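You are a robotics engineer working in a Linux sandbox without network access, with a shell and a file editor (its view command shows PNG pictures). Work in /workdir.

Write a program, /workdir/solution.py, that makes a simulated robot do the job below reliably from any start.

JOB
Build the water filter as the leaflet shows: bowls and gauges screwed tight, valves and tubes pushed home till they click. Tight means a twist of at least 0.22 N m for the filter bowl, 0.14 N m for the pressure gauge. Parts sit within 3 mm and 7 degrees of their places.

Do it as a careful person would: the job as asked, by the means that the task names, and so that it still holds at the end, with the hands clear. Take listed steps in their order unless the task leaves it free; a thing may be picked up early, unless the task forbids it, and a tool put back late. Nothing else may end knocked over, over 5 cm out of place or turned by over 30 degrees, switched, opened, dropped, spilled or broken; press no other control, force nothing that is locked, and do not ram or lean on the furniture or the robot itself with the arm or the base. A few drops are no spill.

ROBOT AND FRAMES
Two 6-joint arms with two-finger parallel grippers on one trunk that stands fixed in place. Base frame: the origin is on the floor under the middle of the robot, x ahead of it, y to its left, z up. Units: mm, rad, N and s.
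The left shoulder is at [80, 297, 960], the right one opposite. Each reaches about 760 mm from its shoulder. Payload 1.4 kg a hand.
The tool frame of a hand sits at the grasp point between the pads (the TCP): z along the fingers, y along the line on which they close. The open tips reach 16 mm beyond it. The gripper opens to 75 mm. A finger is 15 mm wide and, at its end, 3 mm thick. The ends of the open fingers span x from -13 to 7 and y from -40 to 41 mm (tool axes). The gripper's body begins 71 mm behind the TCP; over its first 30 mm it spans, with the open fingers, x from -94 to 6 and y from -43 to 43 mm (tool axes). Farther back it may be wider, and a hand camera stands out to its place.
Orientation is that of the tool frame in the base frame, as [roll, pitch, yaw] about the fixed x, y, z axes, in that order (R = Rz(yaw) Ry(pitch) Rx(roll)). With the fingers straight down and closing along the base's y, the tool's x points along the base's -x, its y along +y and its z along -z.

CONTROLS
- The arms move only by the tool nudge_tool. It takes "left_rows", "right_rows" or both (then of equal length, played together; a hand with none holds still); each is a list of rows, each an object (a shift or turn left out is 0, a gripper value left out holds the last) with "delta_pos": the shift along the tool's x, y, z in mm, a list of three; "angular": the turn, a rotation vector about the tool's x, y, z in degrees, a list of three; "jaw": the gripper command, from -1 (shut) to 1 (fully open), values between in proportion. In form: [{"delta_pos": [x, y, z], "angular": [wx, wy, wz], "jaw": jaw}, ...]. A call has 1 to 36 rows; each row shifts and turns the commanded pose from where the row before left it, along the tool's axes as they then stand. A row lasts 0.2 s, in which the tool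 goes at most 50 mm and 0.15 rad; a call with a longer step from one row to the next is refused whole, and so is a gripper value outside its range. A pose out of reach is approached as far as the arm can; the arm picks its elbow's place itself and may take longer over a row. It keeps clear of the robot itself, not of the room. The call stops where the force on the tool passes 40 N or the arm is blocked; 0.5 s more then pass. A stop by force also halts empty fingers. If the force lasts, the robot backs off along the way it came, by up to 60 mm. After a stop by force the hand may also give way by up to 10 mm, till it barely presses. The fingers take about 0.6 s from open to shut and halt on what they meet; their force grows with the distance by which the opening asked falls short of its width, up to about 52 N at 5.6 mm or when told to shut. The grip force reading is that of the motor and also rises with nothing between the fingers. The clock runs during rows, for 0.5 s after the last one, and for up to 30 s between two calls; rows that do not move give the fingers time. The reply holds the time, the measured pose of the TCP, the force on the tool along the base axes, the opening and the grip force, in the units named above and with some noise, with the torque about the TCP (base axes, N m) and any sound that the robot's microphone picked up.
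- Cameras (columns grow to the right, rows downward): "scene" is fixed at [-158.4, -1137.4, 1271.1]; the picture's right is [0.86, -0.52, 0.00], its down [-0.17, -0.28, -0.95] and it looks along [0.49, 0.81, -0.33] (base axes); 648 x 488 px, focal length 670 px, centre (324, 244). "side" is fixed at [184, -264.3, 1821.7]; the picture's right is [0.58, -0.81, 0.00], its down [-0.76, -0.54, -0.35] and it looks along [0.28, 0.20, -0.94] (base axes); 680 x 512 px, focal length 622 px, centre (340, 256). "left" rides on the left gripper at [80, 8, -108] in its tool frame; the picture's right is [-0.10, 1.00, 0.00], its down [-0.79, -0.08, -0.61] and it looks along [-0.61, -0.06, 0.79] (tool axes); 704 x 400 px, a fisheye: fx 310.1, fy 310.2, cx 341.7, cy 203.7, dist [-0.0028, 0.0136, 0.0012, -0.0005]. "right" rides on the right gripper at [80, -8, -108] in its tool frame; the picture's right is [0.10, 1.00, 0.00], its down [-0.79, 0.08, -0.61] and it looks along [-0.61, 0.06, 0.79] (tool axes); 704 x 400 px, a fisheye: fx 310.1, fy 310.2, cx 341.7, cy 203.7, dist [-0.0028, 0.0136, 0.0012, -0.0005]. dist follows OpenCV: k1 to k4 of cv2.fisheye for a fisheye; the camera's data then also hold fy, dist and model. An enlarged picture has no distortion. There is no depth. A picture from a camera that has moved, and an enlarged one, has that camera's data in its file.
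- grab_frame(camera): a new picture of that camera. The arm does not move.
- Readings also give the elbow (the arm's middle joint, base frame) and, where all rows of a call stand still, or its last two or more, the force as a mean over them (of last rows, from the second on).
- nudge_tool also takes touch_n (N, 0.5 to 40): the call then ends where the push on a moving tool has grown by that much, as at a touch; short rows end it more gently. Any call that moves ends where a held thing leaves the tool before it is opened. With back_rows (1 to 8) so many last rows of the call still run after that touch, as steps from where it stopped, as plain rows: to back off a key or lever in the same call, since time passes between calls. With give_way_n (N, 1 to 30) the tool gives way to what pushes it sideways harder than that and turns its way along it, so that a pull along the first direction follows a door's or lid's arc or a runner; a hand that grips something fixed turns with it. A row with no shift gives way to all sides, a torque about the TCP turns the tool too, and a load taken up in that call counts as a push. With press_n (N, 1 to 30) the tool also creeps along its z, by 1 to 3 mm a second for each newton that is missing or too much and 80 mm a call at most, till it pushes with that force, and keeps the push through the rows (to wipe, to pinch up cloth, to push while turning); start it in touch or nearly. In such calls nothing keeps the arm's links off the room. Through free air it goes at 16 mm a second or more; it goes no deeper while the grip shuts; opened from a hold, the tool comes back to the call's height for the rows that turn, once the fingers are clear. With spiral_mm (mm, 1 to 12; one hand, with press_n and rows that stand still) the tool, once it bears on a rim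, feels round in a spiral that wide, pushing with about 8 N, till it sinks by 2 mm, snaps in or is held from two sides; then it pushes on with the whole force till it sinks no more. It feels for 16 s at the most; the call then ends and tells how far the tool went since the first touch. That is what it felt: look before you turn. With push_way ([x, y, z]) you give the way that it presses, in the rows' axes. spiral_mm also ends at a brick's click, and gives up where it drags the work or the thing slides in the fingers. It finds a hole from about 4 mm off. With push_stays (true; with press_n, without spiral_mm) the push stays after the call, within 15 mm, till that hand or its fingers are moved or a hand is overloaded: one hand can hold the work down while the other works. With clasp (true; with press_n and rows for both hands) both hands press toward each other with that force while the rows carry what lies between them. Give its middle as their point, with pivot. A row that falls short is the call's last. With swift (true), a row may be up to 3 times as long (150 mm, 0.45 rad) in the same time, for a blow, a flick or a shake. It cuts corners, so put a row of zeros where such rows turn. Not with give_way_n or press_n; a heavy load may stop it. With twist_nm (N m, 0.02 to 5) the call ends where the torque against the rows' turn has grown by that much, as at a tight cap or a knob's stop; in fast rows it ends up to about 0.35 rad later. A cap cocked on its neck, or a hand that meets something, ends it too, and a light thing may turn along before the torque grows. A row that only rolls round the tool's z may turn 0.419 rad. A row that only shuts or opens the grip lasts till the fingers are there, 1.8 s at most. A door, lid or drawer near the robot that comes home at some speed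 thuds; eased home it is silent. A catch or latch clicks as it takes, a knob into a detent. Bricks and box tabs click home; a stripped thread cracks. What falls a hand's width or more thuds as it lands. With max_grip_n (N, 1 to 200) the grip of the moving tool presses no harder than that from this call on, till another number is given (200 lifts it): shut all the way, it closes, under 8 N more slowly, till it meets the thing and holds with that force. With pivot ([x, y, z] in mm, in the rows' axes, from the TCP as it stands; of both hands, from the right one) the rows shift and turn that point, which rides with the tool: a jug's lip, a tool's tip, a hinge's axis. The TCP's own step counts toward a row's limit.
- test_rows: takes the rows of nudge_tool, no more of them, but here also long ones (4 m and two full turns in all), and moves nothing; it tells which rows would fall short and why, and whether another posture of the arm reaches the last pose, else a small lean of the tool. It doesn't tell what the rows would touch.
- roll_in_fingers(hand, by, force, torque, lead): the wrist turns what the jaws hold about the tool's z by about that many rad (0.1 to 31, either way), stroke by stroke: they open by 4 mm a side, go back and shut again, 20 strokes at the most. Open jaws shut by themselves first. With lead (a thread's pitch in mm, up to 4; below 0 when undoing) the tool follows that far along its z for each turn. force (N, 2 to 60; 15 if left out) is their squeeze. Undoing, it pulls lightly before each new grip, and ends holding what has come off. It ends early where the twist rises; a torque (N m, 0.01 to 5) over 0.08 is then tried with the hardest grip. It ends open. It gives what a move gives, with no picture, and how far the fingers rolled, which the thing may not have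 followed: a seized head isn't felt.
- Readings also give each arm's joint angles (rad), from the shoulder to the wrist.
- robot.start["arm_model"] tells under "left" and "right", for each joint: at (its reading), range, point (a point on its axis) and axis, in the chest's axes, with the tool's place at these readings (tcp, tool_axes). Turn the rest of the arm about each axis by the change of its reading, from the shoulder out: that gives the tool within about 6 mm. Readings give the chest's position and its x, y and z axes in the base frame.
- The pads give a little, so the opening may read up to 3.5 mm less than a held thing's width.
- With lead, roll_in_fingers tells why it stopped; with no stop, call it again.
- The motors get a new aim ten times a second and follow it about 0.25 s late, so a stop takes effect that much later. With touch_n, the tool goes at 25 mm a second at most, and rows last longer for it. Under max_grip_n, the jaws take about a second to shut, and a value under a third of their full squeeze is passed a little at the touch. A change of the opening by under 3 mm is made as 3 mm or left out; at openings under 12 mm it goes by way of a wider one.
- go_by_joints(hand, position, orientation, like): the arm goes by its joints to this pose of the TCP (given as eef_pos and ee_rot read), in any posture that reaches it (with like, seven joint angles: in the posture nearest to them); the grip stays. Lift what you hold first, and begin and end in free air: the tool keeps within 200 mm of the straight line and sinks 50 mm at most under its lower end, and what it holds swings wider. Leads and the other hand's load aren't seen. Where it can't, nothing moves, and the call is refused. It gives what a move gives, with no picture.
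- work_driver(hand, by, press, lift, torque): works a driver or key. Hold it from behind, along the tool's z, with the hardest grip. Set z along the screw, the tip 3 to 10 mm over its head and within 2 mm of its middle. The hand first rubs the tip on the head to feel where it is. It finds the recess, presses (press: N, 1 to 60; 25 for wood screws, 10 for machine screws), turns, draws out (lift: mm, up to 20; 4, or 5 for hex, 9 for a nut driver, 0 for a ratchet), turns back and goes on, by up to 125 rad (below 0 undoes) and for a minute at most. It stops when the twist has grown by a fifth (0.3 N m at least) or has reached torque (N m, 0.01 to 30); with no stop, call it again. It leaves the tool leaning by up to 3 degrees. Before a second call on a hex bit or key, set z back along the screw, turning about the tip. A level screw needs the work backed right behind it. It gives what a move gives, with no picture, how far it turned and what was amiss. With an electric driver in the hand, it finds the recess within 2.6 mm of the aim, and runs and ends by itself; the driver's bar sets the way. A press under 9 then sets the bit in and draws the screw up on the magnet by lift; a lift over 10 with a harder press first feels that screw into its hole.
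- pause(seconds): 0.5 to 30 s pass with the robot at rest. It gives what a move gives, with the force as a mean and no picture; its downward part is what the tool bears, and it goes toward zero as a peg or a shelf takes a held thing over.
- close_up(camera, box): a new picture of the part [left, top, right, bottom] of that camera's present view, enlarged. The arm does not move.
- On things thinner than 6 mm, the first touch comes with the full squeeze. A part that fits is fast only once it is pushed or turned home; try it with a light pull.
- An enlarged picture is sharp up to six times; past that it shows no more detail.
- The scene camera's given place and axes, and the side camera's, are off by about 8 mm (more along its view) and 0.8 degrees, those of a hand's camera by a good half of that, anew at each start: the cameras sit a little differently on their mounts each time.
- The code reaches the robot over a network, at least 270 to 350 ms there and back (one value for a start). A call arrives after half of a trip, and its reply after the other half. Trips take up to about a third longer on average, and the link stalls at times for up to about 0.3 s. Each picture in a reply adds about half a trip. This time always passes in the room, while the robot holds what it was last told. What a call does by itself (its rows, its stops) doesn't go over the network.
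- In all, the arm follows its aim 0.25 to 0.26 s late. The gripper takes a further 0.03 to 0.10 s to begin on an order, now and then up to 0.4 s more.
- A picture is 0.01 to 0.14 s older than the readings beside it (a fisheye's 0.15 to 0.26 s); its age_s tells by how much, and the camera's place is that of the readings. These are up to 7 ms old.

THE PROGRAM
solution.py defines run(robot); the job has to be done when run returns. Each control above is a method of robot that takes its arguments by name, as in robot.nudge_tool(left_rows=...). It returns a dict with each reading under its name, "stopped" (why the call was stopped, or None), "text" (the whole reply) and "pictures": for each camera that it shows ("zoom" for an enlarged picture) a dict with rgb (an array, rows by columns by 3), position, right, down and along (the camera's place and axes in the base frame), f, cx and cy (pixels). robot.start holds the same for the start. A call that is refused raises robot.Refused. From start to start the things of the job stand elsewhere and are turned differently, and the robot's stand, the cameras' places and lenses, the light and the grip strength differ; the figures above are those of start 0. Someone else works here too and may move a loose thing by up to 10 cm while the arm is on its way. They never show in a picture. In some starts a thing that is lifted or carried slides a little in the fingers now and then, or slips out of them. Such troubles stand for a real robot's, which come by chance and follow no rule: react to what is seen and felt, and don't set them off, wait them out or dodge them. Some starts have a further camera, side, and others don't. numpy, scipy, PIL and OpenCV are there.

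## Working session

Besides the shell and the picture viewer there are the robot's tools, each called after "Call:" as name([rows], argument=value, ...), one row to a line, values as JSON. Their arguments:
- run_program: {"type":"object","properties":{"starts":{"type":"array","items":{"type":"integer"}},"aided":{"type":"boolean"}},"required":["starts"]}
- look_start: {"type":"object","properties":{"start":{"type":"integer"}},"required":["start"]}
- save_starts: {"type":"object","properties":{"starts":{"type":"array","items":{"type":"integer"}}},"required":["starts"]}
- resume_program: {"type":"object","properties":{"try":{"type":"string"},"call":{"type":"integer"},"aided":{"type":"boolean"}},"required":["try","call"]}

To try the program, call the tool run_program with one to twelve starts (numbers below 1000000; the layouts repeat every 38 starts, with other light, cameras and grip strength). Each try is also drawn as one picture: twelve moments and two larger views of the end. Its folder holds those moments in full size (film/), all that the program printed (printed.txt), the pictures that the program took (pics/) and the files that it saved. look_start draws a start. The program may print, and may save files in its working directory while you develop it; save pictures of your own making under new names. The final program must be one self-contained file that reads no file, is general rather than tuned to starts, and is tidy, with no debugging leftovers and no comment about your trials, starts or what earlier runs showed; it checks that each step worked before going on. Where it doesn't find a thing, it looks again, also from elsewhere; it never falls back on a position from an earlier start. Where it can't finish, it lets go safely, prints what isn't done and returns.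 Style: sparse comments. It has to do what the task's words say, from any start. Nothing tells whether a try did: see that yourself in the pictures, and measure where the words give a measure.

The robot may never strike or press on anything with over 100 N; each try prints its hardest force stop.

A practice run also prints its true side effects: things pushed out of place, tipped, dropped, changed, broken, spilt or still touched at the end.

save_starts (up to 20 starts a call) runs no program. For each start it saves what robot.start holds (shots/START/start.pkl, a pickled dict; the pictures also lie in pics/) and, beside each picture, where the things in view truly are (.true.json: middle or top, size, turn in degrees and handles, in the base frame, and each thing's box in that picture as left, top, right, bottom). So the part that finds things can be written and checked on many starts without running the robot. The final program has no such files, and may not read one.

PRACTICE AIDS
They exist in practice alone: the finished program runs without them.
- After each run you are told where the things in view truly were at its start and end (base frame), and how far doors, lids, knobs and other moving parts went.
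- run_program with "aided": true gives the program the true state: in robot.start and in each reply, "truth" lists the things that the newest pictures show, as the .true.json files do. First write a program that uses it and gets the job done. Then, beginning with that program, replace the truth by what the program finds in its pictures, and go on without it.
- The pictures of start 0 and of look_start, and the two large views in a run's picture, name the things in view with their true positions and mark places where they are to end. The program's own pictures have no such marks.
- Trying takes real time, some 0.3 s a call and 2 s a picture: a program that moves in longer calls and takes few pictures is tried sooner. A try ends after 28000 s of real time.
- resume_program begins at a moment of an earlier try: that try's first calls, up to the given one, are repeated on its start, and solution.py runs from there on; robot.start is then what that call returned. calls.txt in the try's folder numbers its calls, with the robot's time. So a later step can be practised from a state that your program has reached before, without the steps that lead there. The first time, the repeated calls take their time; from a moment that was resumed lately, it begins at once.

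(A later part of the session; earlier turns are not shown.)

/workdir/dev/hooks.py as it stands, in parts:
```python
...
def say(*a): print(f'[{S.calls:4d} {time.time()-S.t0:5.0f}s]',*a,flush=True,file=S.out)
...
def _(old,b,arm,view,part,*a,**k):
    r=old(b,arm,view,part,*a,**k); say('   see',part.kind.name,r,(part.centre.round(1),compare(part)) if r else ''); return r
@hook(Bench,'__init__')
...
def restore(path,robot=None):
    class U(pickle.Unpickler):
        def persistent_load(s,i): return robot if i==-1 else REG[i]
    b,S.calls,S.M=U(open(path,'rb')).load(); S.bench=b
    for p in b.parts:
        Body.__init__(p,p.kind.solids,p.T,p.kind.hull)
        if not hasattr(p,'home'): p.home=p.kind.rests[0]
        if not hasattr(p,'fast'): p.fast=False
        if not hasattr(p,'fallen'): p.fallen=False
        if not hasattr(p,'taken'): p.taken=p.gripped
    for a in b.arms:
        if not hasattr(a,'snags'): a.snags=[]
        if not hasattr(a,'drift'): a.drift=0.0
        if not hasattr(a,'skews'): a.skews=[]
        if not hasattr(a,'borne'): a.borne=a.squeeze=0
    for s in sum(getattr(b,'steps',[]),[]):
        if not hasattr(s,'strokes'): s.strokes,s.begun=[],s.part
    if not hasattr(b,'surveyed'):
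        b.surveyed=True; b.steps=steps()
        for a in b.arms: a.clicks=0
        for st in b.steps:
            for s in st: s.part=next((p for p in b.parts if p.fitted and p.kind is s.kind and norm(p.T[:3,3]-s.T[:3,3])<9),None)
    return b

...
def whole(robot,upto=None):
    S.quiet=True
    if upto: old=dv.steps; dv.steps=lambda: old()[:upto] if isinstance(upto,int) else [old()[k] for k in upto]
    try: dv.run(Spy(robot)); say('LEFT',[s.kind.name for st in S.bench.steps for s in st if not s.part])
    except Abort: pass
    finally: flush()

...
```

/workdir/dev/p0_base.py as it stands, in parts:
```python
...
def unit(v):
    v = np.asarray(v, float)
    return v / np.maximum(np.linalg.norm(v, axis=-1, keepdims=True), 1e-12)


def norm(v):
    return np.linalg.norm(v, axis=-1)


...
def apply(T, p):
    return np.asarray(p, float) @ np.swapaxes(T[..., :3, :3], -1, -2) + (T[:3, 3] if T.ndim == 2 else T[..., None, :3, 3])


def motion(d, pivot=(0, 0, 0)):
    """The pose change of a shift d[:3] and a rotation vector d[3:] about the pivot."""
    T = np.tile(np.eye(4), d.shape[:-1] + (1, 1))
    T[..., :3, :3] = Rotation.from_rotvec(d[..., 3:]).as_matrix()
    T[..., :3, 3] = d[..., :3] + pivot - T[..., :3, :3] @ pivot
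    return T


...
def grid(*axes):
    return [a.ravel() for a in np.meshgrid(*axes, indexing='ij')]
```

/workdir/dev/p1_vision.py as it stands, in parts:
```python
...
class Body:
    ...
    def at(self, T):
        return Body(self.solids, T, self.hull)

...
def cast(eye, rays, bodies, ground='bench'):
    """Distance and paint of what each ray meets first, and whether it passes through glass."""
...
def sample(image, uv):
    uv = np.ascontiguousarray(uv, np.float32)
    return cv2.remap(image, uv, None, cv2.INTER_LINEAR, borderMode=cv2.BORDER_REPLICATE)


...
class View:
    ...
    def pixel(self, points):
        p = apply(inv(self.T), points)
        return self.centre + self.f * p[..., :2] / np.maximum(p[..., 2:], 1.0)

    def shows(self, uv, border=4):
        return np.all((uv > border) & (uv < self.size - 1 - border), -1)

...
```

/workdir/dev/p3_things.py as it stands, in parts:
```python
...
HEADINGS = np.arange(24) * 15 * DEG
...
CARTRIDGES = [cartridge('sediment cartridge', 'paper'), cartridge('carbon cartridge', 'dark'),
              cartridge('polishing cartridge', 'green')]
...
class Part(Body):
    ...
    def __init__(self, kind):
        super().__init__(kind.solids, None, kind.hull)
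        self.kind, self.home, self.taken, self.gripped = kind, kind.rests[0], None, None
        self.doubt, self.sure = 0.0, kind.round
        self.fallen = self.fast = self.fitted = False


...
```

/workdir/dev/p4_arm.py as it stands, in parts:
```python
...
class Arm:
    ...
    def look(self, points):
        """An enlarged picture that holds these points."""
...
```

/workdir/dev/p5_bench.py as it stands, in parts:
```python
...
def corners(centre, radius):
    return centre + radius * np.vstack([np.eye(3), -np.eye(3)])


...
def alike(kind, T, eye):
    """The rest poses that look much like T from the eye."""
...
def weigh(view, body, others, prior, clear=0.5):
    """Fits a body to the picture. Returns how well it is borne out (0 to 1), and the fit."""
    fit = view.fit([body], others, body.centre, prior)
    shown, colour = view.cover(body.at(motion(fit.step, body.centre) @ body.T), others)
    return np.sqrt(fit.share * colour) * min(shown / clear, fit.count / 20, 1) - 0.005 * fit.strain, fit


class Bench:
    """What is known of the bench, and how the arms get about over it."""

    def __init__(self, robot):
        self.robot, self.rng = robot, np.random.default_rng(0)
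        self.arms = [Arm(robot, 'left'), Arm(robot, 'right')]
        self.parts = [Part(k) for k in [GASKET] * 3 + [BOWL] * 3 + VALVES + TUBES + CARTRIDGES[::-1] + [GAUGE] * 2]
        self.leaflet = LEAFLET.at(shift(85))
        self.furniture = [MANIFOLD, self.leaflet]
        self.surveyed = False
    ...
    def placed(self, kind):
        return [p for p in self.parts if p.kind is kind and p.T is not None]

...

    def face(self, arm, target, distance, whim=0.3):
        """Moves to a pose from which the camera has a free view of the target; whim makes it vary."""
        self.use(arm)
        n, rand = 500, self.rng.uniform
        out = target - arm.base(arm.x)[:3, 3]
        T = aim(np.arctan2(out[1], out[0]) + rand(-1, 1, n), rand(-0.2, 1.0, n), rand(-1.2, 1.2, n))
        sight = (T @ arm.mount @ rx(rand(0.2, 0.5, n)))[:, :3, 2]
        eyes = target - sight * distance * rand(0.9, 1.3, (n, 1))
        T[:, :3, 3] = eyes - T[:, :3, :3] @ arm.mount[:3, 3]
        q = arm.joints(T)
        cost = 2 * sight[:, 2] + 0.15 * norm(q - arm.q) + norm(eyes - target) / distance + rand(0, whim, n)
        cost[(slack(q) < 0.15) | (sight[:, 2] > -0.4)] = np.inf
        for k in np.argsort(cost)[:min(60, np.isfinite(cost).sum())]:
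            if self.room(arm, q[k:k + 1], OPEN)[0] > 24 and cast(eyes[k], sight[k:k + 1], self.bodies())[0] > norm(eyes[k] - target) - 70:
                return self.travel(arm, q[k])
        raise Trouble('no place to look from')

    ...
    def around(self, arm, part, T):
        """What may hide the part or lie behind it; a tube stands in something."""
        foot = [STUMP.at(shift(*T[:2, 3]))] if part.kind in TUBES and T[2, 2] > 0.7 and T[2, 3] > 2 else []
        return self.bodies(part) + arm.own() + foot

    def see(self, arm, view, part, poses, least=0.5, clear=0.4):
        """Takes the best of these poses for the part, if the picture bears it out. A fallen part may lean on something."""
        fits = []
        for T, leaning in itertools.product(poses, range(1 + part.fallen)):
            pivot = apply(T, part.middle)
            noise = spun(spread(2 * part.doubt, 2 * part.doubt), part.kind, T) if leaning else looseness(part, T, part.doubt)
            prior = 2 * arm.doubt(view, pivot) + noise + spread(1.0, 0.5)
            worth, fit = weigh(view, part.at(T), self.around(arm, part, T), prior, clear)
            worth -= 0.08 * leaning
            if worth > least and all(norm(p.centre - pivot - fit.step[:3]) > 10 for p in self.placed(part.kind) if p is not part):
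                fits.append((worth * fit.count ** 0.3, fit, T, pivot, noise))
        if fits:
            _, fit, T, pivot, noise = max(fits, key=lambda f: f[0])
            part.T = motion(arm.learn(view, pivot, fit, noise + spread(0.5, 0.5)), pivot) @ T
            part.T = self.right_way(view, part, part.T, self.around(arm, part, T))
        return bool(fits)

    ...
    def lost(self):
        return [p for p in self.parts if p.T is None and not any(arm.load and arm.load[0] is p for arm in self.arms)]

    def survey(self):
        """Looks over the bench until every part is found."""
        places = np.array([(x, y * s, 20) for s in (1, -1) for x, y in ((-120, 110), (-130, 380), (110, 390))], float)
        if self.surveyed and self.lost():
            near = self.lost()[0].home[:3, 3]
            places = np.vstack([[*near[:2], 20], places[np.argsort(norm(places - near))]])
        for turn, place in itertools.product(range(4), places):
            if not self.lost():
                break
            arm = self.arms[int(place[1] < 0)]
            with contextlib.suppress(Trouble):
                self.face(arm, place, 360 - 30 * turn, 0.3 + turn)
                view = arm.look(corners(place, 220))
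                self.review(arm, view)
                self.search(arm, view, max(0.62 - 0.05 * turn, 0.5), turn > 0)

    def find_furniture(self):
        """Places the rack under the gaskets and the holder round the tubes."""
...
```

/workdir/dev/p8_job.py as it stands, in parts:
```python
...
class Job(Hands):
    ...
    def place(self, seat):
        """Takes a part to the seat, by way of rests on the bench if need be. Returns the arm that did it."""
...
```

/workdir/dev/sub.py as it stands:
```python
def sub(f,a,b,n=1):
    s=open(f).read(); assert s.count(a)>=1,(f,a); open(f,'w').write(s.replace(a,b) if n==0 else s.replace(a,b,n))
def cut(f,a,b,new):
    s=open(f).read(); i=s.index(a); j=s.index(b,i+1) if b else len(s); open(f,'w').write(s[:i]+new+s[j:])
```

```bash
cd /workdir/dev; python - <<'E'
from sub import sub
f='p5_bench.py'
sub(f,'''class Bench:
''','''def sorts(view, T, others):
    """Which cartridges the colour of the flank at this pose leaves open; their ends all look alike."""
    a, z = grid(HEADINGS, np.arange(12, 76, 9.0))
    out, eye = np.c_[np.cos(a), np.sin(a), 0 * a], view.T[:3, 3]
    points = apply(T, 17.5 * out + np.outer(z, Z))
    rays, uv = unit(points - eye), view.pixel(points)
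    shown = (np.sum(rays @ T[:3, :3] * out, 1) < -0.4) & (cast(eye, rays, others)[0] > norm(points - eye) - 3) & view.shows(uv)
    if shown.sum() < 15:
        return CARTRIDGES
    red, _, bright = np.median(sample(view.tint, uv[None, shown])[0], 0)
    return list(itertools.compress(CARTRIDGES, [red > -0.3 and bright > 3.9, red > -0.3 and bright < 4.1, red < -0.15]))


class Bench:
''')
sub(f,'''    def face(self, arm, target, distance, whim=0.3):
        """Moves to a pose from which the camera has a free view of the target; whim makes it vary."""''',
'''    def face(self, arm, target, distance, whim=0.3, steep=1.0):
        """Moves to a pose from which the camera has a free view of the target, about so steeply down; whim makes it vary."""''')
sub(f,"cost = 2 * sight[:, 2] + 0.15","cost = 2 * abs(sight[:, 2] + steep) + 0.15")
sub(f,'''            worth, fit = weigh(view, part.at(T), self.around(arm, part, T), prior, clear)
            worth -= 0.08 * leaning
            if worth > least and all(norm(p.centre - pivot - fit.step[:3]) > 10 for p in self.placed(part.kind) if p is not part):
                fits.append((worth * fit.count ** 0.3, fit, T, pivot, noise))
        if fits:
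            _, fit, T, pivot, noise = max(fits, key=lambda f: f[0])
''','''            others = self.around(arm, part, T)
            worth, fit = weigh(view, part.at(T), others, prior, clear)
            worth -= 0.08 * leaning
            kinds = sorts(view, motion(fit.step, pivot) @ T, others) if part.kind in CARTRIDGES else [part.kind]
            alone = all(norm(p.centre - pivot - fit.step[:3]) > 10 for p in self.placed(part.kind) if p is not part)
            if worth > least and alone and part.kind in kinds:
                fits.append((worth * fit.count ** 0.3, fit, T, pivot, noise, kinds))
        if fits:
            _, fit, T, pivot, noise, kinds = max(fits, key=lambda f: f[0])
            part.named = len(kinds) == 1 or part.named and part.T is not None
''')
sub(f,'''    def survey(self):
        """Looks over the bench until every part is found."""''','''    def unnamed(self):
        return [p for p in self.parts if p.T is not None and not p.named and not p.fitted]

    def tell_apart(self, arm):
        """Takes a slanting look at each cartridge whose flank has not shown yet, and names it anew."""
        for part in self.unnamed():
            self.face(arm, part.centre, 300, 0.5, 0.7)
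            view, T, part.T = arm.look(corners(part.centre, 75)), part.T, None
            for other in [p for p in self.lost() if p.kind in CARTRIDGES]:
                other.doubt = 5.0
                if self.see(arm, view, other, [T]):
                    break

    def survey(self):
        """Looks over the bench until every part is found."""''')
sub(f,'''            if not self.lost():
                break
            arm = self.arms[int(place[1] < 0)]''','''            if not self.lost() and len(self.unnamed()) < 2:
                break
            arm = self.arms[int(place[1] < 0)]''')
sub(f,'''max(0.62 - 0.05 * turn, 0.5), turn > 0)
''','''max(0.62 - 0.05 * turn, 0.5), turn > 0)
                self.tell_apart(arm)
''')
sub('p3_things.py','self.fallen = self.fast = self.fitted = False','self.named = self.fallen = self.fast = self.fitted = False')
sub('hooks.py',"        if not hasattr(p,'fast'): p.fast=False\n","        if not hasattr(p,'fast'): p.fast=False\n        if not hasattr(p,'named'): p.named=True\n")
sub('hooks.py',"say('   see',part.kind.name,r,","say('   see',part.kind.name,r,'' if part.named else 'UNNAMED',")
open('hooks.py','a').write('''
_sorts=dv.sorts
def _s(view,T,others):
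    r=_sorts(view,T,others); say('      sorts',[k.name[:4] for k in r],T[:2,3].round()); return r
dv.sorts=_s
''')
E
cat > ../solution.py <<'F'
import sys
sys.path.insert(0,'/workdir/dev')
from hooks import *
def run(robot): whole(robot,[1])
F
OMP_NUM_THREADS=1 python -c "import hooks"; grep -n "def whole" -A8 hooks.py | head -3
```

```text
222:def whole(robot,upto=None):
223-    S.quiet=True
224-    if upto: old=dv.steps; dv.steps=lambda: old()[:upto] if isinstance(upto,int) else [old()[k] for k in upto]
```

Call:
run_program(starts=[30,68,106,60,61,62,63,64,65,66,67,69], aided=true)

```text
start 30: the program ran to its end; ended at 308 s after 149 calls; force stops 0; side effects: none; picture: runs/082_start30/film.png
truly, at the start (base frame, mm): bowl gasket middle [365.0, 73.0, 755.0], turned -90.0 degrees; sediment cartridge middle [301.0, 362.0, 782.0], turned -99.0 degrees; bowl gasket middle [365.0, -15.0, 755.0], turned -90.0 degrees; carbon cartridge middle [686.0, 325.0, 782.0], turned -53.0 degrees; bowl gasket middle [365.0, -103.0, 755.0], turned -90.0 degrees; polishing cartridge middle [378.0, 346.0, 782.0], turned 23.0 degrees; filter bowl middle [616.0, -449.0, 767.0], turned -3.0 degrees; filter bowl middle [489.0, -269.0, 767.0], turned 179.0 degrees; filter bowl middle [443.0, -483.0, 767.0], turned 164.0 degrees; pressure gauge middle [510.0, 244.0, 757.0], turned 19.0 degrees; inlet valve middle [365.0, 186.0, 751.0], turned 69.0 degrees; inlet tube middle [442.0, -380.0, 781.0], turned -90.0 degrees; pressure gauge middle [405.0, 272.0, 757.0], turned -92.0 degrees; outlet valve middle [288.0, -295.0, 751.0], turned 178.0 degrees; outlet tube middle [498.0, -380.0, 781.0], turned -90.0 degrees
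truly, at the end (base frame, mm): bowl gasket middle [365.0, 73.0, 755.0], turned -90.0 degrees; sediment cartridge middle [523.0, 65.0, 832.0], turned -174.0 degrees; bowl gasket middle [365.0, -15.0, 755.0], turned -90.0 degrees; carbon cartridge middle [523.0, -16.0, 832.0], turned -53.0 degrees; bowl gasket middle [365.0, -103.0, 755.0], turned -90.0 degrees; polishing cartridge middle [524.0, -95.0, 832.0], turned -37.0 degrees; filter bowl middle [616.0, -449.0, 767.0], turned -3.0 degrees; filter bowl middle [489.0, -269.0, 767.0], turned 179.0 degrees; filter bowl middle [443.0, -483.0, 767.0], turned 164.0 degrees; pressure gauge middle [510.0, 244.0, 757.0], turned 19.0 degrees; inlet valve middle [365.0, 186.0, 751.0], turned 69.0 degrees; inlet tube middle [442.0, -380.0, 781.0], turned -90.0 degrees; pressure gauge middle [405.0, 272.0, 757.0], turned -92.0 degrees; outlet valve middle [288.0, -295.0, 751.0], turned 178.0 degrees; outlet tube middle [498.0, -380.0, 781.0], turned -90.0 degrees
Trying again: no free way.
The water filter is built.

start 68: the program ran to its end; ended at 326 s after 154 calls; force stops 0; side effects: none; picture: runs/082_start68/film.png
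truly, at the start (base frame, mm): bowl gasket middle [365.0, 73.0, 755.0], turned -90.0 degrees; sediment cartridge middle [301.0, 362.0, 782.0], turned -99.0 degrees; bowl gasket middle [365.0, -15.0, 755.0], turned -90.0 degrees; carbon cartridge middle [686.0, 325.0, 782.0], turned -53.0 degrees; bowl gasket middle [365.0, -103.0, 755.0], turned -90.0 degrees; polishing cartridge middle [378.0, 346.0, 782.0], turned 23.0 degrees; filter bowl middle [616.0, -449.0, 767.0], turned -3.0 degrees; filter bowl middle [489.0, -269.0, 767.0], turned 179.0 degrees; filter bowl middle [443.0, -483.0, 767.0], turned 164.0 degrees; pressure gauge middle [510.0, 244.0, 757.0], turned 19.0 degrees; inlet valve middle [365.0, 186.0, 751.0], turned 69.0 degrees; inlet tube middle [442.0, -380.0, 781.0], turned -90.0 degrees; pressure gauge middle [405.0, 272.0, 757.0], turned -92.0 degrees; outlet valve middle [288.0, -295.0, 751.0], turned 178.0 degrees; outlet tube middle [498.0, -380.0, 781.0], turned -90.0 degrees
truly, at the end (base frame, mm): bowl gasket middle [365.0, 73.0, 755.0], turned -90.0 degrees; sediment cartridge middle [524.0, 65.0, 832.0], turned -175.0 degrees; bowl gasket middle [365.0, -15.0, 755.0], turned -90.0 degrees; carbon cartridge middle [523.0, -15.0, 832.0], turned -53.0 degrees; bowl gasket middle [365.0, -103.0, 755.0], turned -90.0 degrees; polishing cartridge middle [523.0, -96.0, 832.0], turned -37.0 degrees; filter bowl middle [616.0, -449.0, 767.0], turned -3.0 degrees; filter bowl middle [489.0, -269.0, 767.0], turned 179.0 degrees; filter bowl middle [443.0, -483.0, 767.0], turned 164.0 degrees; pressure gauge middle [510.0, 244.0, 757.0], turned 19.0 degrees; inlet valve middle [365.0, 186.0, 751.0], turned 69.0 degrees; inlet tube middle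 [442.0, -380.0, 781.0], turned -90.0 degrees; pressure gauge middle [405.0, 272.0, 757.0], turned -92.0 degrees; outlet valve middle [288.0, -295.0, 751.0], turned 178.0 degrees; outlet tube middle [498.0, -380.0, 781.0], turned -90.0 degrees
Trying again: no free way.
The water filter is built.

start 106: the program ran to its end; ended at 327 s after 153 calls; force stops 0; side effects: none; picture: runs/082_start106/film.png
truly, at the start (base frame, mm): bowl gasket middle [365.0, 73.0, 755.0], turned -90.0 degrees; sediment cartridge middle [301.0, 362.0, 782.0], turned -99.0 degrees; bowl gasket middle [365.0, -15.0, 755.0], turned -90.0 degrees; carbon cartridge middle [686.0, 325.0, 782.0], turned -53.0 degrees; bowl gasket middle [365.0, -103.0, 755.0], turned -90.0 degrees; polishing cartridge middle [378.0, 346.0, 782.0], turned 23.0 degrees; filter bowl middle [616.0, -449.0, 767.0], turned -3.0 degrees; filter bowl middle [489.0, -269.0, 767.0], turned 179.0 degrees; filter bowl middle [443.0, -483.0, 767.0], turned 164.0 degrees; pressure gauge middle [510.0, 244.0, 757.0], turned 19.0 degrees; inlet valve middle [365.0, 186.0, 751.0], turned 69.0 degrees; inlet tube middle [442.0, -380.0, 781.0], turned -90.0 degrees; pressure gauge middle [405.0, 272.0, 757.0], turned -92.0 degrees; outlet valve middle [288.0, -295.0, 751.0], turned 178.0 degrees; outlet tube middle [498.0, -380.0, 781.0], turned -90.0 degrees
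truly, at the end (base frame, mm): bowl gasket middle [365.0, 73.0, 755.0], turned -90.0 degrees; sediment cartridge middle [523.0, 64.0, 832.0], turned -174.0 degrees; bowl gasket middle [365.0, -15.0, 755.0], turned -90.0 degrees; carbon cartridge middle [523.0, -15.0, 832.0], turned -53.0 degrees; bowl gasket middle [365.0, -103.0, 755.0], turned -90.0 degrees; polishing cartridge middle [523.0, -95.0, 832.0], turned -36.0 degrees; filter bowl middle [616.0, -449.0, 767.0], turned -3.0 degrees; filter bowl middle [489.0, -269.0, 767.0], turned 179.0 degrees; filter bowl middle [443.0, -483.0, 767.0], turned 164.0 degrees; pressure gauge middle [510.0, 244.0, 757.0], turned 19.0 degrees; inlet valve middle [365.0, 186.0, 751.0], turned 69.0 degrees; inlet tube middle [442.0, -380.0, 781.0], turned -90.0 degrees; pressure gauge middle [405.0, 272.0, 757.0], turned -92.0 degrees; outlet valve middle [288.0, -295.0, 751.0], turned 178.0 degrees; outlet tube middle [498.0, -380.0, 781.0], turned -90.0 degrees
Trying again: no free way.
The water filter is built.

start 60: the program ran to its end; ended at 300 s after 144 calls; force stops 0; side effects: none; picture: runs/082_start60/film.png
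truly, at the start (base frame, mm): bowl gasket middle [465.0, -77.0, 755.0], turned -90.0 degrees; sediment cartridge middle [538.0, 101.0, 782.0], turned -153.0 degrees; bowl gasket middle [465.0, -165.0, 755.0], turned -90.0 degrees; carbon cartridge middle [468.0, 179.0, 782.0], turned -6.0 degrees; bowl gasket middle [465.0, -253.0, 755.0], turned -90.0 degrees; polishing cartridge middle [488.0, -1.0, 782.0], turned -172.0 degrees; filter bowl middle [501.0, -346.0, 767.0], turned -19.0 degrees; filter bowl middle [412.0, -443.0, 767.0], turned -48.0 degrees; filter bowl middle [465.0, -540.0, 767.0], turned 63.0 degrees; pressure gauge middle [464.0, 301.0, 757.0], turned -156.0 degrees; inlet valve middle [661.0, 205.0, 751.0], turned 68.0 degrees; inlet tube middle [542.0, -530.0, 781.0], turned -90.0 degrees; pressure gauge middle [398.0, 126.0, 757.0], turned 15.0 degrees; outlet valve middle [704.0, -531.0, 751.0], turned -83.0 degrees; outlet tube middle [598.0, -530.0, 781.0], turned -90.0 degrees
truly, at the end (base frame, mm): bowl gasket middle [465.0, -77.0, 755.0], turned -90.0 degrees; sediment cartridge middle [624.0, -85.0, 832.0], turned 177.0 degrees; bowl gasket middle [465.0, -165.0, 755.0], turned -90.0 degrees; carbon cartridge middle [624.0, -165.0, 832.0], turned -51.0 degrees; bowl gasket middle [465.0, -253.0, 755.0], turned -90.0 degrees; polishing cartridge middle [623.0, -245.0, 832.0], turned -172.0 degrees; filter bowl middle [501.0, -346.0, 767.0], turned -19.0 degrees; filter bowl middle [412.0, -443.0, 767.0], turned -48.0 degrees; filter bowl middle [465.0, -540.0, 767.0], turned 63.0 degrees; pressure gauge middle [464.0, 301.0, 757.0], turned -156.0 degrees; inlet valve middle [661.0, 205.0, 751.0], turned 68.0 degrees; inlet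 tube middle [542.0, -530.0, 781.0], turned -90.0 degrees; pressure gauge middle [398.0, 126.0, 757.0], turned 15.0 degrees; outlet valve middle [704.0, -531.0, 751.0], turned -83.0 degrees; outlet tube middle [598.0, -530.0, 781.0], turned -90.0 degrees
The water filter is built.

start 61: the program ran to its end; ended at 310 s after 151 calls; force stops 0; side effects: none; picture: runs/082_start61/film.png
truly, at the start (base frame, mm): bowl gasket middle [365.0, 123.0, 755.0], turned -90.0 degrees; sediment cartridge middle [584.0, 495.0, 782.0], turned 150.0 degrees; bowl gasket middle [365.0, 35.0, 755.0], turned -90.0 degrees; carbon cartridge middle [398.0, 274.0, 782.0], turned 113.0 degrees; bowl gasket middle [365.0, -53.0, 755.0], turned -90.0 degrees; polishing cartridge middle [306.0, 221.0, 782.0], turned 57.0 degrees; filter bowl middle [470.0, -260.0, 767.0], turned -32.0 degrees; filter bowl middle [304.0, -160.0, 767.0], turned -75.0 degrees; filter bowl middle [643.0, -328.0, 767.0], turned 90.0 degrees; pressure gauge middle [381.0, 511.0, 757.0], turned -102.0 degrees; inlet valve middle [519.0, 303.0, 751.0], turned -95.0 degrees; inlet tube middle [442.0, -330.0, 781.0], turned -90.0 degrees; pressure gauge middle [305.0, 303.0, 757.0], turned -83.0 degrees; outlet valve middle [411.0, -151.0, 751.0], turned 60.0 degrees; outlet tube middle [498.0, -330.0, 781.0], turned -90.0 degrees
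truly, at the end (base frame, mm): bowl gasket middle [365.0, 123.0, 755.0], turned -90.0 degrees; sediment cartridge middle [523.0, 114.0, 832.0], turned 135.0 degrees; bowl gasket middle [365.0, 35.0, 755.0], turned -90.0 degrees; carbon cartridge middle [523.0, 34.0, 832.0], turned 113.0 degrees; bowl gasket middle [365.0, -53.0, 755.0], turned -90.0 degrees; polishing cartridge middle [524.0, -45.0, 832.0], turned -12.0 degrees; filter bowl middle [470.0, -260.0, 767.0], turned -32.0 degrees; filter bowl middle [304.0, -160.0, 767.0], turned -75.0 degrees; filter bowl middle [643.0, -328.0, 767.0], turned 90.0 degrees; pressure gauge middle [381.0, 511.0, 757.0], turned -102.0 degrees; inlet valve middle [519.0, 303.0, 751.0], turned -95.0 degrees; inlet tube middle [442.0, -330.0, 781.0], turned -90.0 degrees; pressure gauge middle [305.0, 303.0, 757.0], turned -83.0 degrees; outlet valve middle [411.0, -151.0, 751.0], turned 60.0 degrees; outlet tube middle [498.0, -330.0, 781.0], turned -90.0 degrees
The water filter is built.

start 62: the program ran to its end; ended at 299 s after 143 calls; force stops 0; side effects: none; picture: runs/082_start62/film.png
truly, at the start (base frame, mm): bowl gasket middle [365.0, 23.0, 755.0], turned -90.0 degrees; sediment cartridge middle [575.0, 181.0, 782.0], turned 92.0 degrees; bowl gasket middle [365.0, -65.0, 755.0], turned -90.0 degrees; carbon cartridge middle [433.0, 360.0, 782.0], turned 70.0 degrees; bowl gasket middle [365.0, -153.0, 755.0], turned -90.0 degrees; polishing cartridge middle [376.0, 200.0, 782.0], turned 121.0 degrees; filter bowl middle [660.0, -393.0, 767.0], turned 23.0 degrees; filter bowl middle [444.0, -317.0, 767.0], turned 129.0 degrees; filter bowl middle [454.0, -483.0, 767.0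], turned 168.0 degrees; pressure gauge middle [471.0, 198.0, 757.0], turned 82.0 degrees; inlet valve middle [401.0, 127.0, 751.0], turned 100.0 degrees; inlet tube middle [442.0, -430.0, 781.0], turned -90.0 degrees; pressure gauge middle [625.0, 260.0, 757.0], turned 124.0 degrees; outlet valve middle [327.0, -393.0, 751.0], turned -56.0 degrees; outlet tube middle [498.0, -430.0, 781.0], turned -90.0 degrees
truly, at the end (base frame, mm): bowl gasket middle [365.0, 23.0, 755.0], turned -90.0 degrees; sediment cartridge middle [523.0, 14.0, 832.0], turned 47.0 degrees; bowl gasket middle [365.0, -65.0, 755.0], turned -90.0 degrees; carbon cartridge middle [523.0, -66.0, 832.0], turned 26.0 degrees; bowl gasket middle [365.0, -153.0, 755.0], turned -90.0 degrees; polishing cartridge middle [524.0, -145.0, 832.0], turned 91.0 degrees; filter bowl middle [660.0, -393.0, 767.0], turned 23.0 degrees; filter bowl middle [444.0, -317.0, 767.0], turned 129.0 degrees; filter bowl middle [454.0, -483.0, 767.0], turned 168.0 degrees; pressure gauge middle [471.0, 198.0, 757.0], turned 82.0 degrees; inlet valve middle [401.0, 127.0, 751.0], turned 100.0 degrees; inlet tube middle [442.0, -430.0, 781.0], turned -90.0 degrees; pressure gauge middle [625.0, 260.0, 757.0], turned 124.0 degrees; outlet valve middle [327.0, -393.0, 751.0], turned -56.0 degrees; outlet tube middle [498.0, -430.0, 781.0], turned -90.0 degrees
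The water filter is built.

start 63: the program ran to its end; ended at 286 s after 143 calls; force stops 0; side effects: none; picture: runs/082_start63/film.png
truly, at the start (base frame, mm): bowl gasket middle [365.0, 123.0, 755.0], turned -90.0 degrees; sediment cartridge middle [405.0, 195.0, 782.0], turned -52.0 degrees; bowl gasket middle [365.0, 35.0, 755.0], turned -90.0 degrees; carbon cartridge middle [494.0, 364.0, 782.0], turned -32.0 degrees; bowl gasket middle [365.0, -53.0, 755.0], turned -90.0 degrees; polishing cartridge middle [579.0, 402.0, 782.0], turned -4.0 degrees; filter bowl middle [359.0, -379.0, 767.0], turned 41.0 degrees; filter bowl middle [466.0, -176.0, 767.0], turned 170.0 degrees; filter bowl middle [334.0, -147.0, 767.0], turned -32.0 degrees; pressure gauge middle [352.0, 322.0, 757.0], turned -166.0 degrees; inlet valve middle [437.0, 460.0, 751.0], turned -174.0 degrees; inlet tube middle [442.0, -330.0, 781.0], turned -90.0 degrees; pressure gauge middle [701.0, 402.0, 757.0], turned 75.0 degrees; outlet valve middle [526.0, -403.0, 751.0], turned -140.0 degrees; outlet tube middle [498.0, -330.0, 781.0], turned -90.0 degrees
truly, at the end (base frame, mm): bowl gasket middle [365.0, 123.0, 755.0], turned -90.0 degrees; sediment cartridge middle [523.0, 115.0, 832.0], turned -53.0 degrees; bowl gasket middle [365.0, 35.0, 755.0], turned -90.0 degrees; carbon cartridge middle [524.0, 35.0, 832.0], turned -32.0 degrees; bowl gasket middle [365.0, -53.0, 755.0], turned -90.0 degrees; polishing cartridge middle [523.0, -46.0, 832.0], turned -64.0 degrees; filter bowl middle [359.0, -379.0, 767.0], turned 41.0 degrees; filter bowl middle [466.0, -176.0, 767.0], turned 170.0 degrees; filter bowl middle [334.0, -147.0, 767.0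], turned -32.0 degrees; pressure gauge middle [352.0, 322.0, 757.0], turned -166.0 degrees; inlet valve middle [437.0, 460.0, 751.0], turned -174.0 degrees; inlet tube middle [442.0, -330.0, 781.0], turned -90.0 degrees; pressure gauge middle [701.0, 402.0, 757.0], turned 75.0 degrees; outlet valve middle [526.0, -403.0, 751.0], turned -140.0 degrees; outlet tube middle [498.0, -330.0, 781.0], turned -90.0 degrees
The water filter is built.

start 64: the program ran to its end; ended at 309 s after 150 calls; force stops 0; side effects: none; picture: runs/082_start64/film.png
truly, at the start (base frame, mm): bowl gasket middle [465.0, 123.0, 755.0], turned -90.0 degrees; sediment cartridge middle [493.0, 236.0, 782.0], turned 76.0 degrees; bowl gasket middle [465.0, 35.0, 755.0], turned -90.0 degrees; carbon cartridge middle [539.0, 7.0, 782.0], turned 145.0 degrees; bowl gasket middle [465.0, -53.0, 755.0], turned -90.0 degrees; polishing cartridge middle [627.0, 359.0, 782.0], turned 169.0 degrees; filter bowl middle [423.0, -268.0, 767.0], turned -155.0 degrees; filter bowl middle [385.0, -387.0, 767.0], turned 66.0 degrees; filter bowl middle [500.0, -417.0, 767.0], turned -160.0 degrees; pressure gauge middle [558.0, 299.0, 757.0], turned 70.0 degrees; inlet valve middle [678.0, 291.0, 751.0], turned -84.0 degrees; inlet tube middle [542.0, -330.0, 781.0], turned -90.0 degrees; pressure gauge middle [381.0, 284.0, 757.0], turned 145.0 degrees; outlet valve middle [457.0, -146.0, 751.0], turned 141.0 degrees; outlet tube middle [598.0, -330.0, 781.0], turned -90.0 degrees
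truly, at the end (base frame, mm): bowl gasket middle [465.0, 123.0, 755.0], turned -90.0 degrees; sediment cartridge middle [623.0, 115.0, 832.0], turned 76.0 degrees; bowl gasket middle [465.0, 35.0, 755.0], turned -90.0 degrees; carbon cartridge middle [624.0, 35.0, 832.0], turned 130.0 degrees; bowl gasket middle [465.0, -53.0, 755.0], turned -90.0 degrees; polishing cartridge middle [623.0, -45.0, 832.0], turned 138.0 degrees; filter bowl middle [423.0, -268.0, 767.0], turned -155.0 degrees; filter bowl middle [385.0, -387.0, 767.0], turned 66.0 degrees; filter bowl middle [500.0, -417.0, 767.0], turned -160.0 degrees; pressure gauge middle [558.0, 299.0, 757.0], turned 70.0 degrees; inlet valve middle [678.0, 291.0, 751.0], turned -84.0 degrees; inlet tube middle [542.0, -330.0, 781.0], turned -90.0 degrees; pressure gauge middle [381.0, 284.0, 757.0], turned 145.0 degrees; outlet valve middle [457.0, -146.0, 751.0], turned 141.0 degrees; outlet tube middle [598.0, -330.0, 781.0], turned -90.0 degrees
The water filter is built.

start 65: the program ran to its end; ended at 308 s after 146 calls; force stops 0; side effects: none; picture: runs/082_start65/film.png
truly, at the start (base frame, mm): bowl gasket middle [365.0, 123.0, 755.0], turned -90.0 degrees; sediment cartridge middle [418.0, 352.0, 782.0], turned -70.0 degrees; bowl gasket middle [365.0, 35.0, 755.0], turned -90.0 degrees; carbon cartridge middle [354.0, 224.0, 782.0], turned 96.0 degrees; bowl gasket middle [365.0, -53.0, 755.0], turned -90.0 degrees; polishing cartridge middle [448.0, 433.0, 782.0], turned 120.0 degrees; filter bowl middle [537.0, -399.0, 767.0], turned 159.0 degrees; filter bowl middle [322.0, -231.0, 767.0], turned -104.0 degrees; filter bowl middle [514.0, -226.0, 767.0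], turned -138.0 degrees; pressure gauge middle [720.0, 300.0, 757.0], turned -28.0 degrees; inlet valve middle [348.0, 334.0, 751.0], turned 16.0 degrees; inlet tube middle [442.0, -330.0, 781.0], turned -90.0 degrees; pressure gauge middle [313.0, 493.0, 757.0], turned 169.0 degrees; outlet valve middle [423.0, -10.0, 751.0], turned 121.0 degrees; outlet tube middle [498.0, -330.0, 781.0], turned -90.0 degrees
truly, at the end (base frame, mm): bowl gasket middle [365.0, 123.0, 755.0], turned -90.0 degrees; sediment cartridge middle [523.0, 116.0, 832.0], turned -87.0 degrees; bowl gasket middle [365.0, 35.0, 755.0], turned -90.0 degrees; carbon cartridge middle [523.0, 36.0, 832.0], turned 66.0 degrees; bowl gasket middle [365.0, -53.0, 755.0], turned -90.0 degrees; polishing cartridge middle [523.0, -45.0, 832.0], turned 124.0 degrees; filter bowl middle [537.0, -399.0, 767.0], turned 159.0 degrees; filter bowl middle [322.0, -231.0, 767.0], turned -104.0 degrees; filter bowl middle [514.0, -226.0, 767.0], turned -138.0 degrees; pressure gauge middle [720.0, 300.0, 757.0], turned -28.0 degrees; inlet valve middle [348.0, 334.0, 751.0], turned 16.0 degrees; inlet tube middle [442.0, -330.0, 781.0], turned -90.0 degrees; pressure gauge middle [313.0, 493.0, 757.0], turned 169.0 degrees; outlet valve middle [423.0, -10.0, 751.0], turned 121.0 degrees; outlet tube middle [498.0, -330.0, 781.0], turned -90.0 degrees
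The water filter is built.

start 66: the program ran to its end; ended at 520 s after 236 calls; force stops 0; side effects: none; picture: runs/082_start66/film.png
truly, at the start (base frame, mm): bowl gasket middle [365.0, -27.0, 755.0], turned -90.0 degrees; sediment cartridge middle [465.0, 259.0, 782.0], turned -19.0 degrees; bowl gasket middle [365.0, -115.0, 755.0], turned -90.0 degrees; carbon cartridge middle [596.0, 205.0, 782.0], turned 111.0 degrees; bowl gasket middle [365.0, -203.0, 755.0], turned -90.0 degrees; polishing cartridge middle [613.0, 280.0, 782.0], turned 107.0 degrees; filter bowl middle [331.0, -412.0, 767.0], turned -87.0 degrees; filter bowl middle [600.0, -499.0, 767.0], turned 64.0 degrees; filter bowl middle [361.0, -295.0, 767.0], turned -10.0 degrees; pressure gauge middle [372.0, 343.0, 757.0], turned -122.0 degrees; inlet valve middle [314.0, 111.0, 751.0], turned -115.0 degrees; inlet tube middle [442.0, -480.0, 781.0], turned -90.0 degrees; pressure gauge middle [399.0, 97.0, 757.0], turned 157.0 degrees; outlet valve middle [395.0, -600.0, 751.0], turned -139.0 degrees; outlet tube middle [498.0, -480.0, 781.0], turned -90.0 degrees
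truly, at the end (base frame, mm): bowl gasket middle [365.0, -27.0, 755.0], turned -90.0 degrees; sediment cartridge middle [523.0, -36.0, 832.0], turned -49.0 degrees; bowl gasket middle [365.0, -115.0, 755.0], turned -90.0 degrees; carbon cartridge middle [523.0, -116.0, 832.0], turned 30.0 degrees; bowl gasket middle [365.0, -203.0, 755.0], turned -90.0 degrees; polishing cartridge middle [524.0, -195.0, 832.0], turned 116.0 degrees; filter bowl middle [331.0, -412.0, 767.0], turned -87.0 degrees; filter bowl middle [600.0, -499.0, 767.0], turned 64.0 degrees; filter bowl middle [361.0, -295.0, 767.0], turned -10.0 degrees; pressure gauge middle [372.0, 343.0, 757.0], turned -122.0 degrees; inlet valve middle [314.0, 111.0, 751.0], turned -115.0 degrees; inlet tube middle [442.0, -480.0, 781.0], turned -90.0 degrees; pressure gauge middle [399.0, 97.0, 757.0], turned 157.0 degrees; outlet valve middle [395.0, -600.0, 751.0], turned -139.0 degrees; outlet tube middle [498.0, -480.0, 781.0], turned -90.0 degrees
Trying again: the carbon cartridge does not go in.
The water filter is built.

start 67: the program ran to its end; ended at 330 s after 152 calls; force stops 0; side effects: none; picture: runs/082_start67/film.png
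truly, at the start (base frame, mm): bowl gasket middle [465.0, 73.0, 755.0], turned -90.0 degrees; sediment cartridge middle [691.0, 248.0, 782.0], turned 128.0 degrees; bowl gasket middle [465.0, -15.0, 755.0], turned -90.0 degrees; carbon cartridge middle [441.0, 452.0, 782.0], turned -147.0 degrees; bowl gasket middle [465.0, -103.0, 755.0], turned -90.0 degrees; polishing cartridge middle [531.0, 453.0, 782.0], turned 148.0 degrees; filter bowl middle [482.0, -289.0, 767.0], turned 56.0 degrees; filter bowl middle [760.0, -327.0, 767.0], turned -36.0 degrees; filter bowl middle [657.0, -465.0, 767.0], turned 173.0 degrees; pressure gauge middle [458.0, 158.0, 757.0], turned -119.0 degrees; inlet valve middle [503.0, 344.0, 751.0], turned -145.0 degrees; inlet tube middle [542.0, -380.0, 781.0], turned -90.0 degrees; pressure gauge middle [490.0, 253.0, 757.0], turned 16.0 degrees; outlet valve middle [382.0, -63.0, 751.0], turned 147.0 degrees; outlet tube middle [598.0, -380.0, 781.0], turned -90.0 degrees
truly, at the end (base frame, mm): bowl gasket middle [465.0, 73.0, 755.0], turned -90.0 degrees; sediment cartridge middle [623.0, 65.0, 832.0], turned 129.0 degrees; bowl gasket middle [465.0, -15.0, 755.0], turned -90.0 degrees; carbon cartridge middle [623.0, -15.0, 832.0], turned -162.0 degrees; bowl gasket middle [465.0, -103.0, 755.0], turned -90.0 degrees; polishing cartridge middle [624.0, -95.0, 832.0], turned 133.0 degrees; filter bowl middle [482.0, -289.0, 767.0], turned 56.0 degrees; filter bowl middle [760.0, -327.0, 767.0], turned -36.0 degrees; filter bowl middle [657.0, -465.0, 767.0], turned 173.0 degrees; pressure gauge middle [458.0, 158.0, 757.0], turned -119.0 degrees; inlet valve middle [503.0, 344.0, 751.0], turned -145.0 degrees; inlet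 tube middle [542.0, -380.0, 781.0], turned -90.0 degrees; pressure gauge middle [490.0, 253.0, 757.0], turned 16.0 degrees; outlet valve middle [382.0, -63.0, 751.0], turned 147.0 degrees; outlet tube middle [598.0, -380.0, 781.0], turned -90.0 degrees
The water filter is built.

start 69: the program ran to its end; ended at 299 s after 146 calls; force stops 0; side effects: none; picture: runs/082_start69/film.png
truly, at the start (base frame, mm): bowl gasket middle [415.0, 73.0, 755.0], turned -90.0 degrees; sediment cartridge middle [524.0, 355.0, 782.0], turned -83.0 degrees; bowl gasket middle [415.0, -15.0, 755.0], turned -90.0 degrees; carbon cartridge middle [473.0, 233.0, 782.0], turned -4.0 degrees; bowl gasket middle [415.0, -103.0, 755.0], turned -90.0 degrees; polishing cartridge middle [390.0, 193.0, 782.0], turned 33.0 degrees; filter bowl middle [537.0, -284.0, 767.0], turned 41.0 degrees; filter bowl middle [411.0, -367.0, 767.0], turned -98.0 degrees; filter bowl middle [378.0, -192.0, 767.0], turned -42.0 degrees; pressure gauge middle [398.0, 355.0, 757.0], turned 126.0 degrees; inlet valve middle [544.0, 235.0, 751.0], turned -137.0 degrees; inlet tube middle [492.0, -380.0, 781.0], turned -90.0 degrees; pressure gauge middle [733.0, 268.0, 757.0], turned -54.0 degrees; outlet valve middle [674.0, -331.0, 751.0], turned -52.0 degrees; outlet tube middle [548.0, -380.0, 781.0], turned -90.0 degrees
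truly, at the end (base frame, mm): bowl gasket middle [415.0, 73.0, 755.0], turned -90.0 degrees; sediment cartridge middle [573.0, 65.0, 832.0], turned -112.0 degrees; bowl gasket middle [415.0, -15.0, 755.0], turned -90.0 degrees; carbon cartridge middle [573.0, -16.0, 832.0], turned -50.0 degrees; bowl gasket middle [415.0, -103.0, 755.0], turned -90.0 degrees; polishing cartridge middle [574.0, -95.0, 832.0], turned 2.0 degrees; filter bowl middle [537.0, -284.0, 767.0], turned 41.0 degrees; filter bowl middle [411.0, -367.0, 767.0], turned -98.0 degrees; filter bowl middle [378.0, -192.0, 767.0], turned -42.0 degrees; pressure gauge middle [398.0, 355.0, 757.0], turned 126.0 degrees; inlet valve middle [544.0, 235.0, 751.0], turned -137.0 degrees; inlet tube middle [492.0, -380.0, 781.0], turned -90.0 degrees; pressure gauge middle [733.0, 268.0, 757.0], turned -54.0 degrees; outlet valve middle [674.0, -331.0, 751.0], turned -52.0 degrees; outlet tube middle [548.0, -380.0, 781.0], turned -90.0 degrees
The water filter is built.
```

```bash
cd /workdir; for s in 30 68 106; do echo == $s; grep -n "cartridge\|sorts\|TROUBLE\|surveyed" runs/082_start$s/log.txt | cut -c1-170 | head -26; done; echo; grep -c UNNAMED runs/082_*/log.txt; grep -h "see.*cartridge False" runs/082_*/log.txt | wc -l
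```

```text
== 30
6:[  41    99s]       sorts ['poli'] [-138.  361.]
7:[  41    99s]    see polishing cartridge True  (array([-138.1,  360.2,   43.7]), 'err [-1.1 -0.8  1.7] yaw -51/23.0 tilt 0.3/0')
10:[  46   117s]       sorts ['sedi', 'carb', 'poli'] [-214.  376.]
11:[  46   117s]    see carbon cartridge True UNNAMED (array([-215.6,  375.3,   43.7]), 'err [-386.6   35.3    1.7] yaw 31/-53.0 tilt 0.2/0')
12:[  48   123s]       sorts ['sedi'] [-217.  375.]
13:[  48   123s]    see carbon cartridge False UNNAMED 
14:[  48   124s]       sorts ['sedi'] [-217.  375.]
15:[  48   124s]    see sediment cartridge True  (array([-216.8,  374.3,   43.9]), 'err [-2.8 -2.7  1.9] yaw -97/-99.0 tilt 0.4/0')
16:[  51   133s]       sorts ['carb'] [166. 339.]
17:[  51   133s]    see carbon cartridge True  (array([166.4, 338.6,  42.5]), 'err [-4.6 -1.4  0.5] yaw -108/-53.0 tilt 0.3/0')
23:[  61   166s] surveyed; lost []
24:[  61   167s] plan sediment cartridge at [-217.  374.   44.] c2.7 left h68 t30 75 seat 1.2s
25:[  64   176s]       sorts ['poli'] [-140.  359.]
26:[  64   176s]    see polishing cartridge True  (array([-139.2,  359.5,   43.8]), 'err [-2.2 -1.5  1.8] yaw -74/23.0 tilt 0.2/0')
28:[  64   177s]       sorts ['sedi', 'carb', 'poli'] [-215.  376.]
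29:[  64   177s]    see sediment cartridge True  (array([-214.7,  375.5,   44.3]), 'err [-0.7 -1.5  2.3] yaw -30/-99.0 tilt 0.2/0')
30:[  64   179s] plan sediment cartridge at [-215.  376.   44.] c2.7 left h68 t30 75 seat 2.5s
31:[  66   184s]       sorts ['sedi'] [-215.  374.]
32:[  66   184s]    see sediment cartridge True  (array([-215.2,  374.4,   43.2]), 'err [-1.2 -2.6  1.2] yaw -62/-99.0 tilt 0.6/0')
33:[  68   188s]       sorts ['sedi'] [-215.  375.]
34:[  68   188s]    see sediment cartridge True  (array([-214.9,  374.7,   43.5]), 'err [-0.9 -2.3  1.5] yaw -64/-99.0 tilt 0.6/0')
43:[  84   229s] entered sediment cartridge 7 calls
46:[  90   240s] check sediment cartridge True [0. 0. 0. 0. 0. 0.] TRUE [ 8. 80. 92.] yaw -174.0 tilt 0 want [ 8.5 80.  91.9]
47:[  90   241s] plan carbon cartridge at [166. 339.  42.] c3.0 left h55 t45 0 seat 0.3s
48:[  92   245s]       sorts ['carb'] [169. 340.]
49:[  92   245s]    see carbon cartridge True  (array([168.5, 340.2,  42.3]), 'err [-2.5  0.2  0.3] yaw 129/-53.0 tilt 0.7/0')
== 68
5:[  40    99s]       sorts ['poli'] [-140.  361.]
6:[  40    99s]    see polishing cartridge True  (array([-138.8,  360.2,   43.7]), 'err [-1.8 -0.8  1.7] yaw -13/23.0 tilt 0.6/0')
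10:[  46   119s]       sorts ['sedi', 'carb', 'poli'] [-215.  374.]
11:[  46   119s]    see carbon cartridge False UNNAMED 
12:[  47   123s]       sorts ['sedi', 'carb', 'poli'] [-215.  374.]
13:[  47   123s]    see sediment cartridge True UNNAMED (array([-216.4,  373.5,   43.6]), 'err [-2.4 -3.5  1.6] yaw -121/-99.0 tilt 0.1/0')
14:[  49   128s]       sorts ['sedi'] [-218.  374.]
15:[  49   128s]    see carbon cartridge False UNNAMED 
16:[  49   128s]       sorts ['sedi'] [-218.  374.]
17:[  49   128s]    see sediment cartridge True  (array([-217.1,  373.1,   43.7]), 'err [-3.1 -3.9  1.7] yaw -58/-99.0 tilt 0.4/0')
18:[  52   139s]       sorts ['carb'] [166. 337.]
19:[  52   139s]    see carbon cartridge True  (array([166.3, 337.2,  42.3]), 'err [-4.7 -2.8  0.3] yaw -17/-53.0 tilt 0.2/0')
26:[  63   178s] surveyed; lost []
27:[  63   181s] plan sediment cartridge at [-217.  373.   44.] c2.7 left h68 t30 75 seat 2.2s
28:[  66   187s]       sorts ['poli'] [-140.  357.]
29:[  66   187s]    see polishing cartridge True  (array([-139.2,  358.5,   43.8]), 'err [-2.2 -2.5  1.8] yaw 3/23.0 tilt 0.3/0')
31:[  66   188s]       sorts ['sedi', 'carb', 'poli'] [-215.  375.]
32:[  66   188s]    see sediment cartridge True  (array([-215.1,  374.8,   44.2]), 'err [-1.1 -2.2  2.2] yaw 5/-99.0 tilt 0.7/0')
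33:[  66   188s] plan sediment cartridge at [-215.  375.   44.] c2.7 left h68 t30 75 seat 0.7s
34:[  68   193s]       sorts ['sedi'] [-215.  373.]
35:[  68   193s]    see sediment cartridge True  (array([-214.8,  373.2,   43.4]), 'err [-0.8 -3.8  1.4] yaw -32/-99.0 tilt 0.7/0')
36:[  70   197s]       sorts ['sedi'] [-215.  374.]
37:[  70   197s]    see sediment cartridge True  (array([-214.8,  373.4,   43.3]), 'err [-0.8 -3.6  1.3] yaw -40/-99.0 tilt 0.8/0')
46:[  85   236s] entered sediment cartridge 7 calls
49:[  91   248s] check sediment cartridge True [0. 0. 0. 0. 0. 0.] TRUE [ 9. 80. 92.] yaw -175.0 tilt 0 want [ 8.5 80.  91.9]
50:[  91   249s] plan carbon cartridge at [166. 337.  42.] c3.0 left h55 t45 0 seat 0.3s
== 106
6:[  41   108s]       sorts ['poli'] [-139.  360.]
7:[  41   108s]    see polishing cartridge True  (array([-138.1,  359.6,   43.8]), 'err [-1.1 -1.4  1.8] yaw -15/23.0 tilt 0.5/0')
10:[  46   126s]       sorts ['sedi', 'carb', 'poli'] [-215.  375.]
11:[  46   126s]    see carbon cartridge True UNNAMED (array([-216.2,  374.5,   43.5]), 'err [-387.2   34.5    1.5] yaw -124/-53.0 tilt 0.1/0')
12:[  48   131s]       sorts ['sedi'] [-218.  375.]
13:[  48   131s]    see carbon cartridge False UNNAMED 
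14:[  48   131s]       sorts ['sedi'] [-219.  374.]
15:[  48   131s]    see sediment cartridge True  (array([-217.3,  374. ,   43.5]), 'err [-3.3 -3.   1.5] yaw -42/-99.0 tilt 0.5/0')
16:[  51   142s]       sorts ['carb'] [166. 338.]
17:[  51   142s]    see carbon cartridge True  (array([166.6, 338.1,  42.4]), 'err [-4.4 -1.9  0.4] yaw -35/-53.0 tilt 0.2/0')
23:[  61   167s] surveyed; lost []
24:[  61   167s] plan sediment cartridge at [-217.  374.   44.] c2.7 left h68 t30 75 seat 0.7s
25:[  64   174s]       sorts ['sedi', 'carb', 'poli'] [-139.  358.]
26:[  64   174s]    see polishing cartridge True  (array([-138.9,  358.9,   43.9]), 'err [-1.9 -2.1  1.9] yaw 3/23.0 tilt 0.2/0')
28:[  64   174s]       sorts ['sedi', 'carb', 'poli'] [-215.  375.]
29:[  64   174s]    see sediment cartridge True  (array([-214.8,  375. ,   44. ]), 'err [-0.8 -2.   2. ] yaw 1/-99.0 tilt 0.7/0')
30:[  64   175s] plan sediment cartridge at [-215.  375.   44.] c2.7 left h68 t30 75 seat 1.2s
31:[  66   179s]       sorts ['sedi'] [-216.  374.]
32:[  66   179s]    see sediment cartridge True  (array([-215.1,  373.6,   43.2]), 'err [-1.1 -3.4  1.2] yaw -34/-99.0 tilt 0.7/0')
33:[  67   181s]       sorts ['sedi'] [-216.  374.]
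34:[  67   181s]    see sediment cartridge True  (array([-215.1,  373.7,   43.2]), 'err [-1.1 -3.3  1.2] yaw -30/-99.0 tilt 0.7/0')
43:[  84   236s] entered sediment cartridge 7 calls
46:[  90   251s] check sediment cartridge True [0. 0. 0. 0. 0. 0.] TRUE [ 8. 79. 92.] yaw -174.0 tilt 0 want [ 8.5 80.  91.9]
47:[  90   251s] plan carbon cartridge at [167. 338.  42.] c3.0 left h55 t45 0 seat 0.5s
48:[  92   259s]       sorts ['carb'] [168. 340.]
49:[  92   259s]    see carbon cartridge True  (array([168.2, 340.4,  42.2]), 'err [-2.8  0.4  0.2] yaw 100/-53.0 tilt 0.5/0')

runs/082_start106/log.txt:2
runs/082_start30/log.txt:2
runs/082_start60/log.txt:1
runs/082_start61/log.txt:4
runs/082_start62/log.txt:0
runs/082_start63/log.txt:2
runs/082_start64/log.txt:3
runs/082_start65/log.txt:1
runs/082_start66/log.txt:1
runs/082_start67/log.txt:2
runs/082_start68/log.txt:4
runs/082_start69/log.txt:2
6
```

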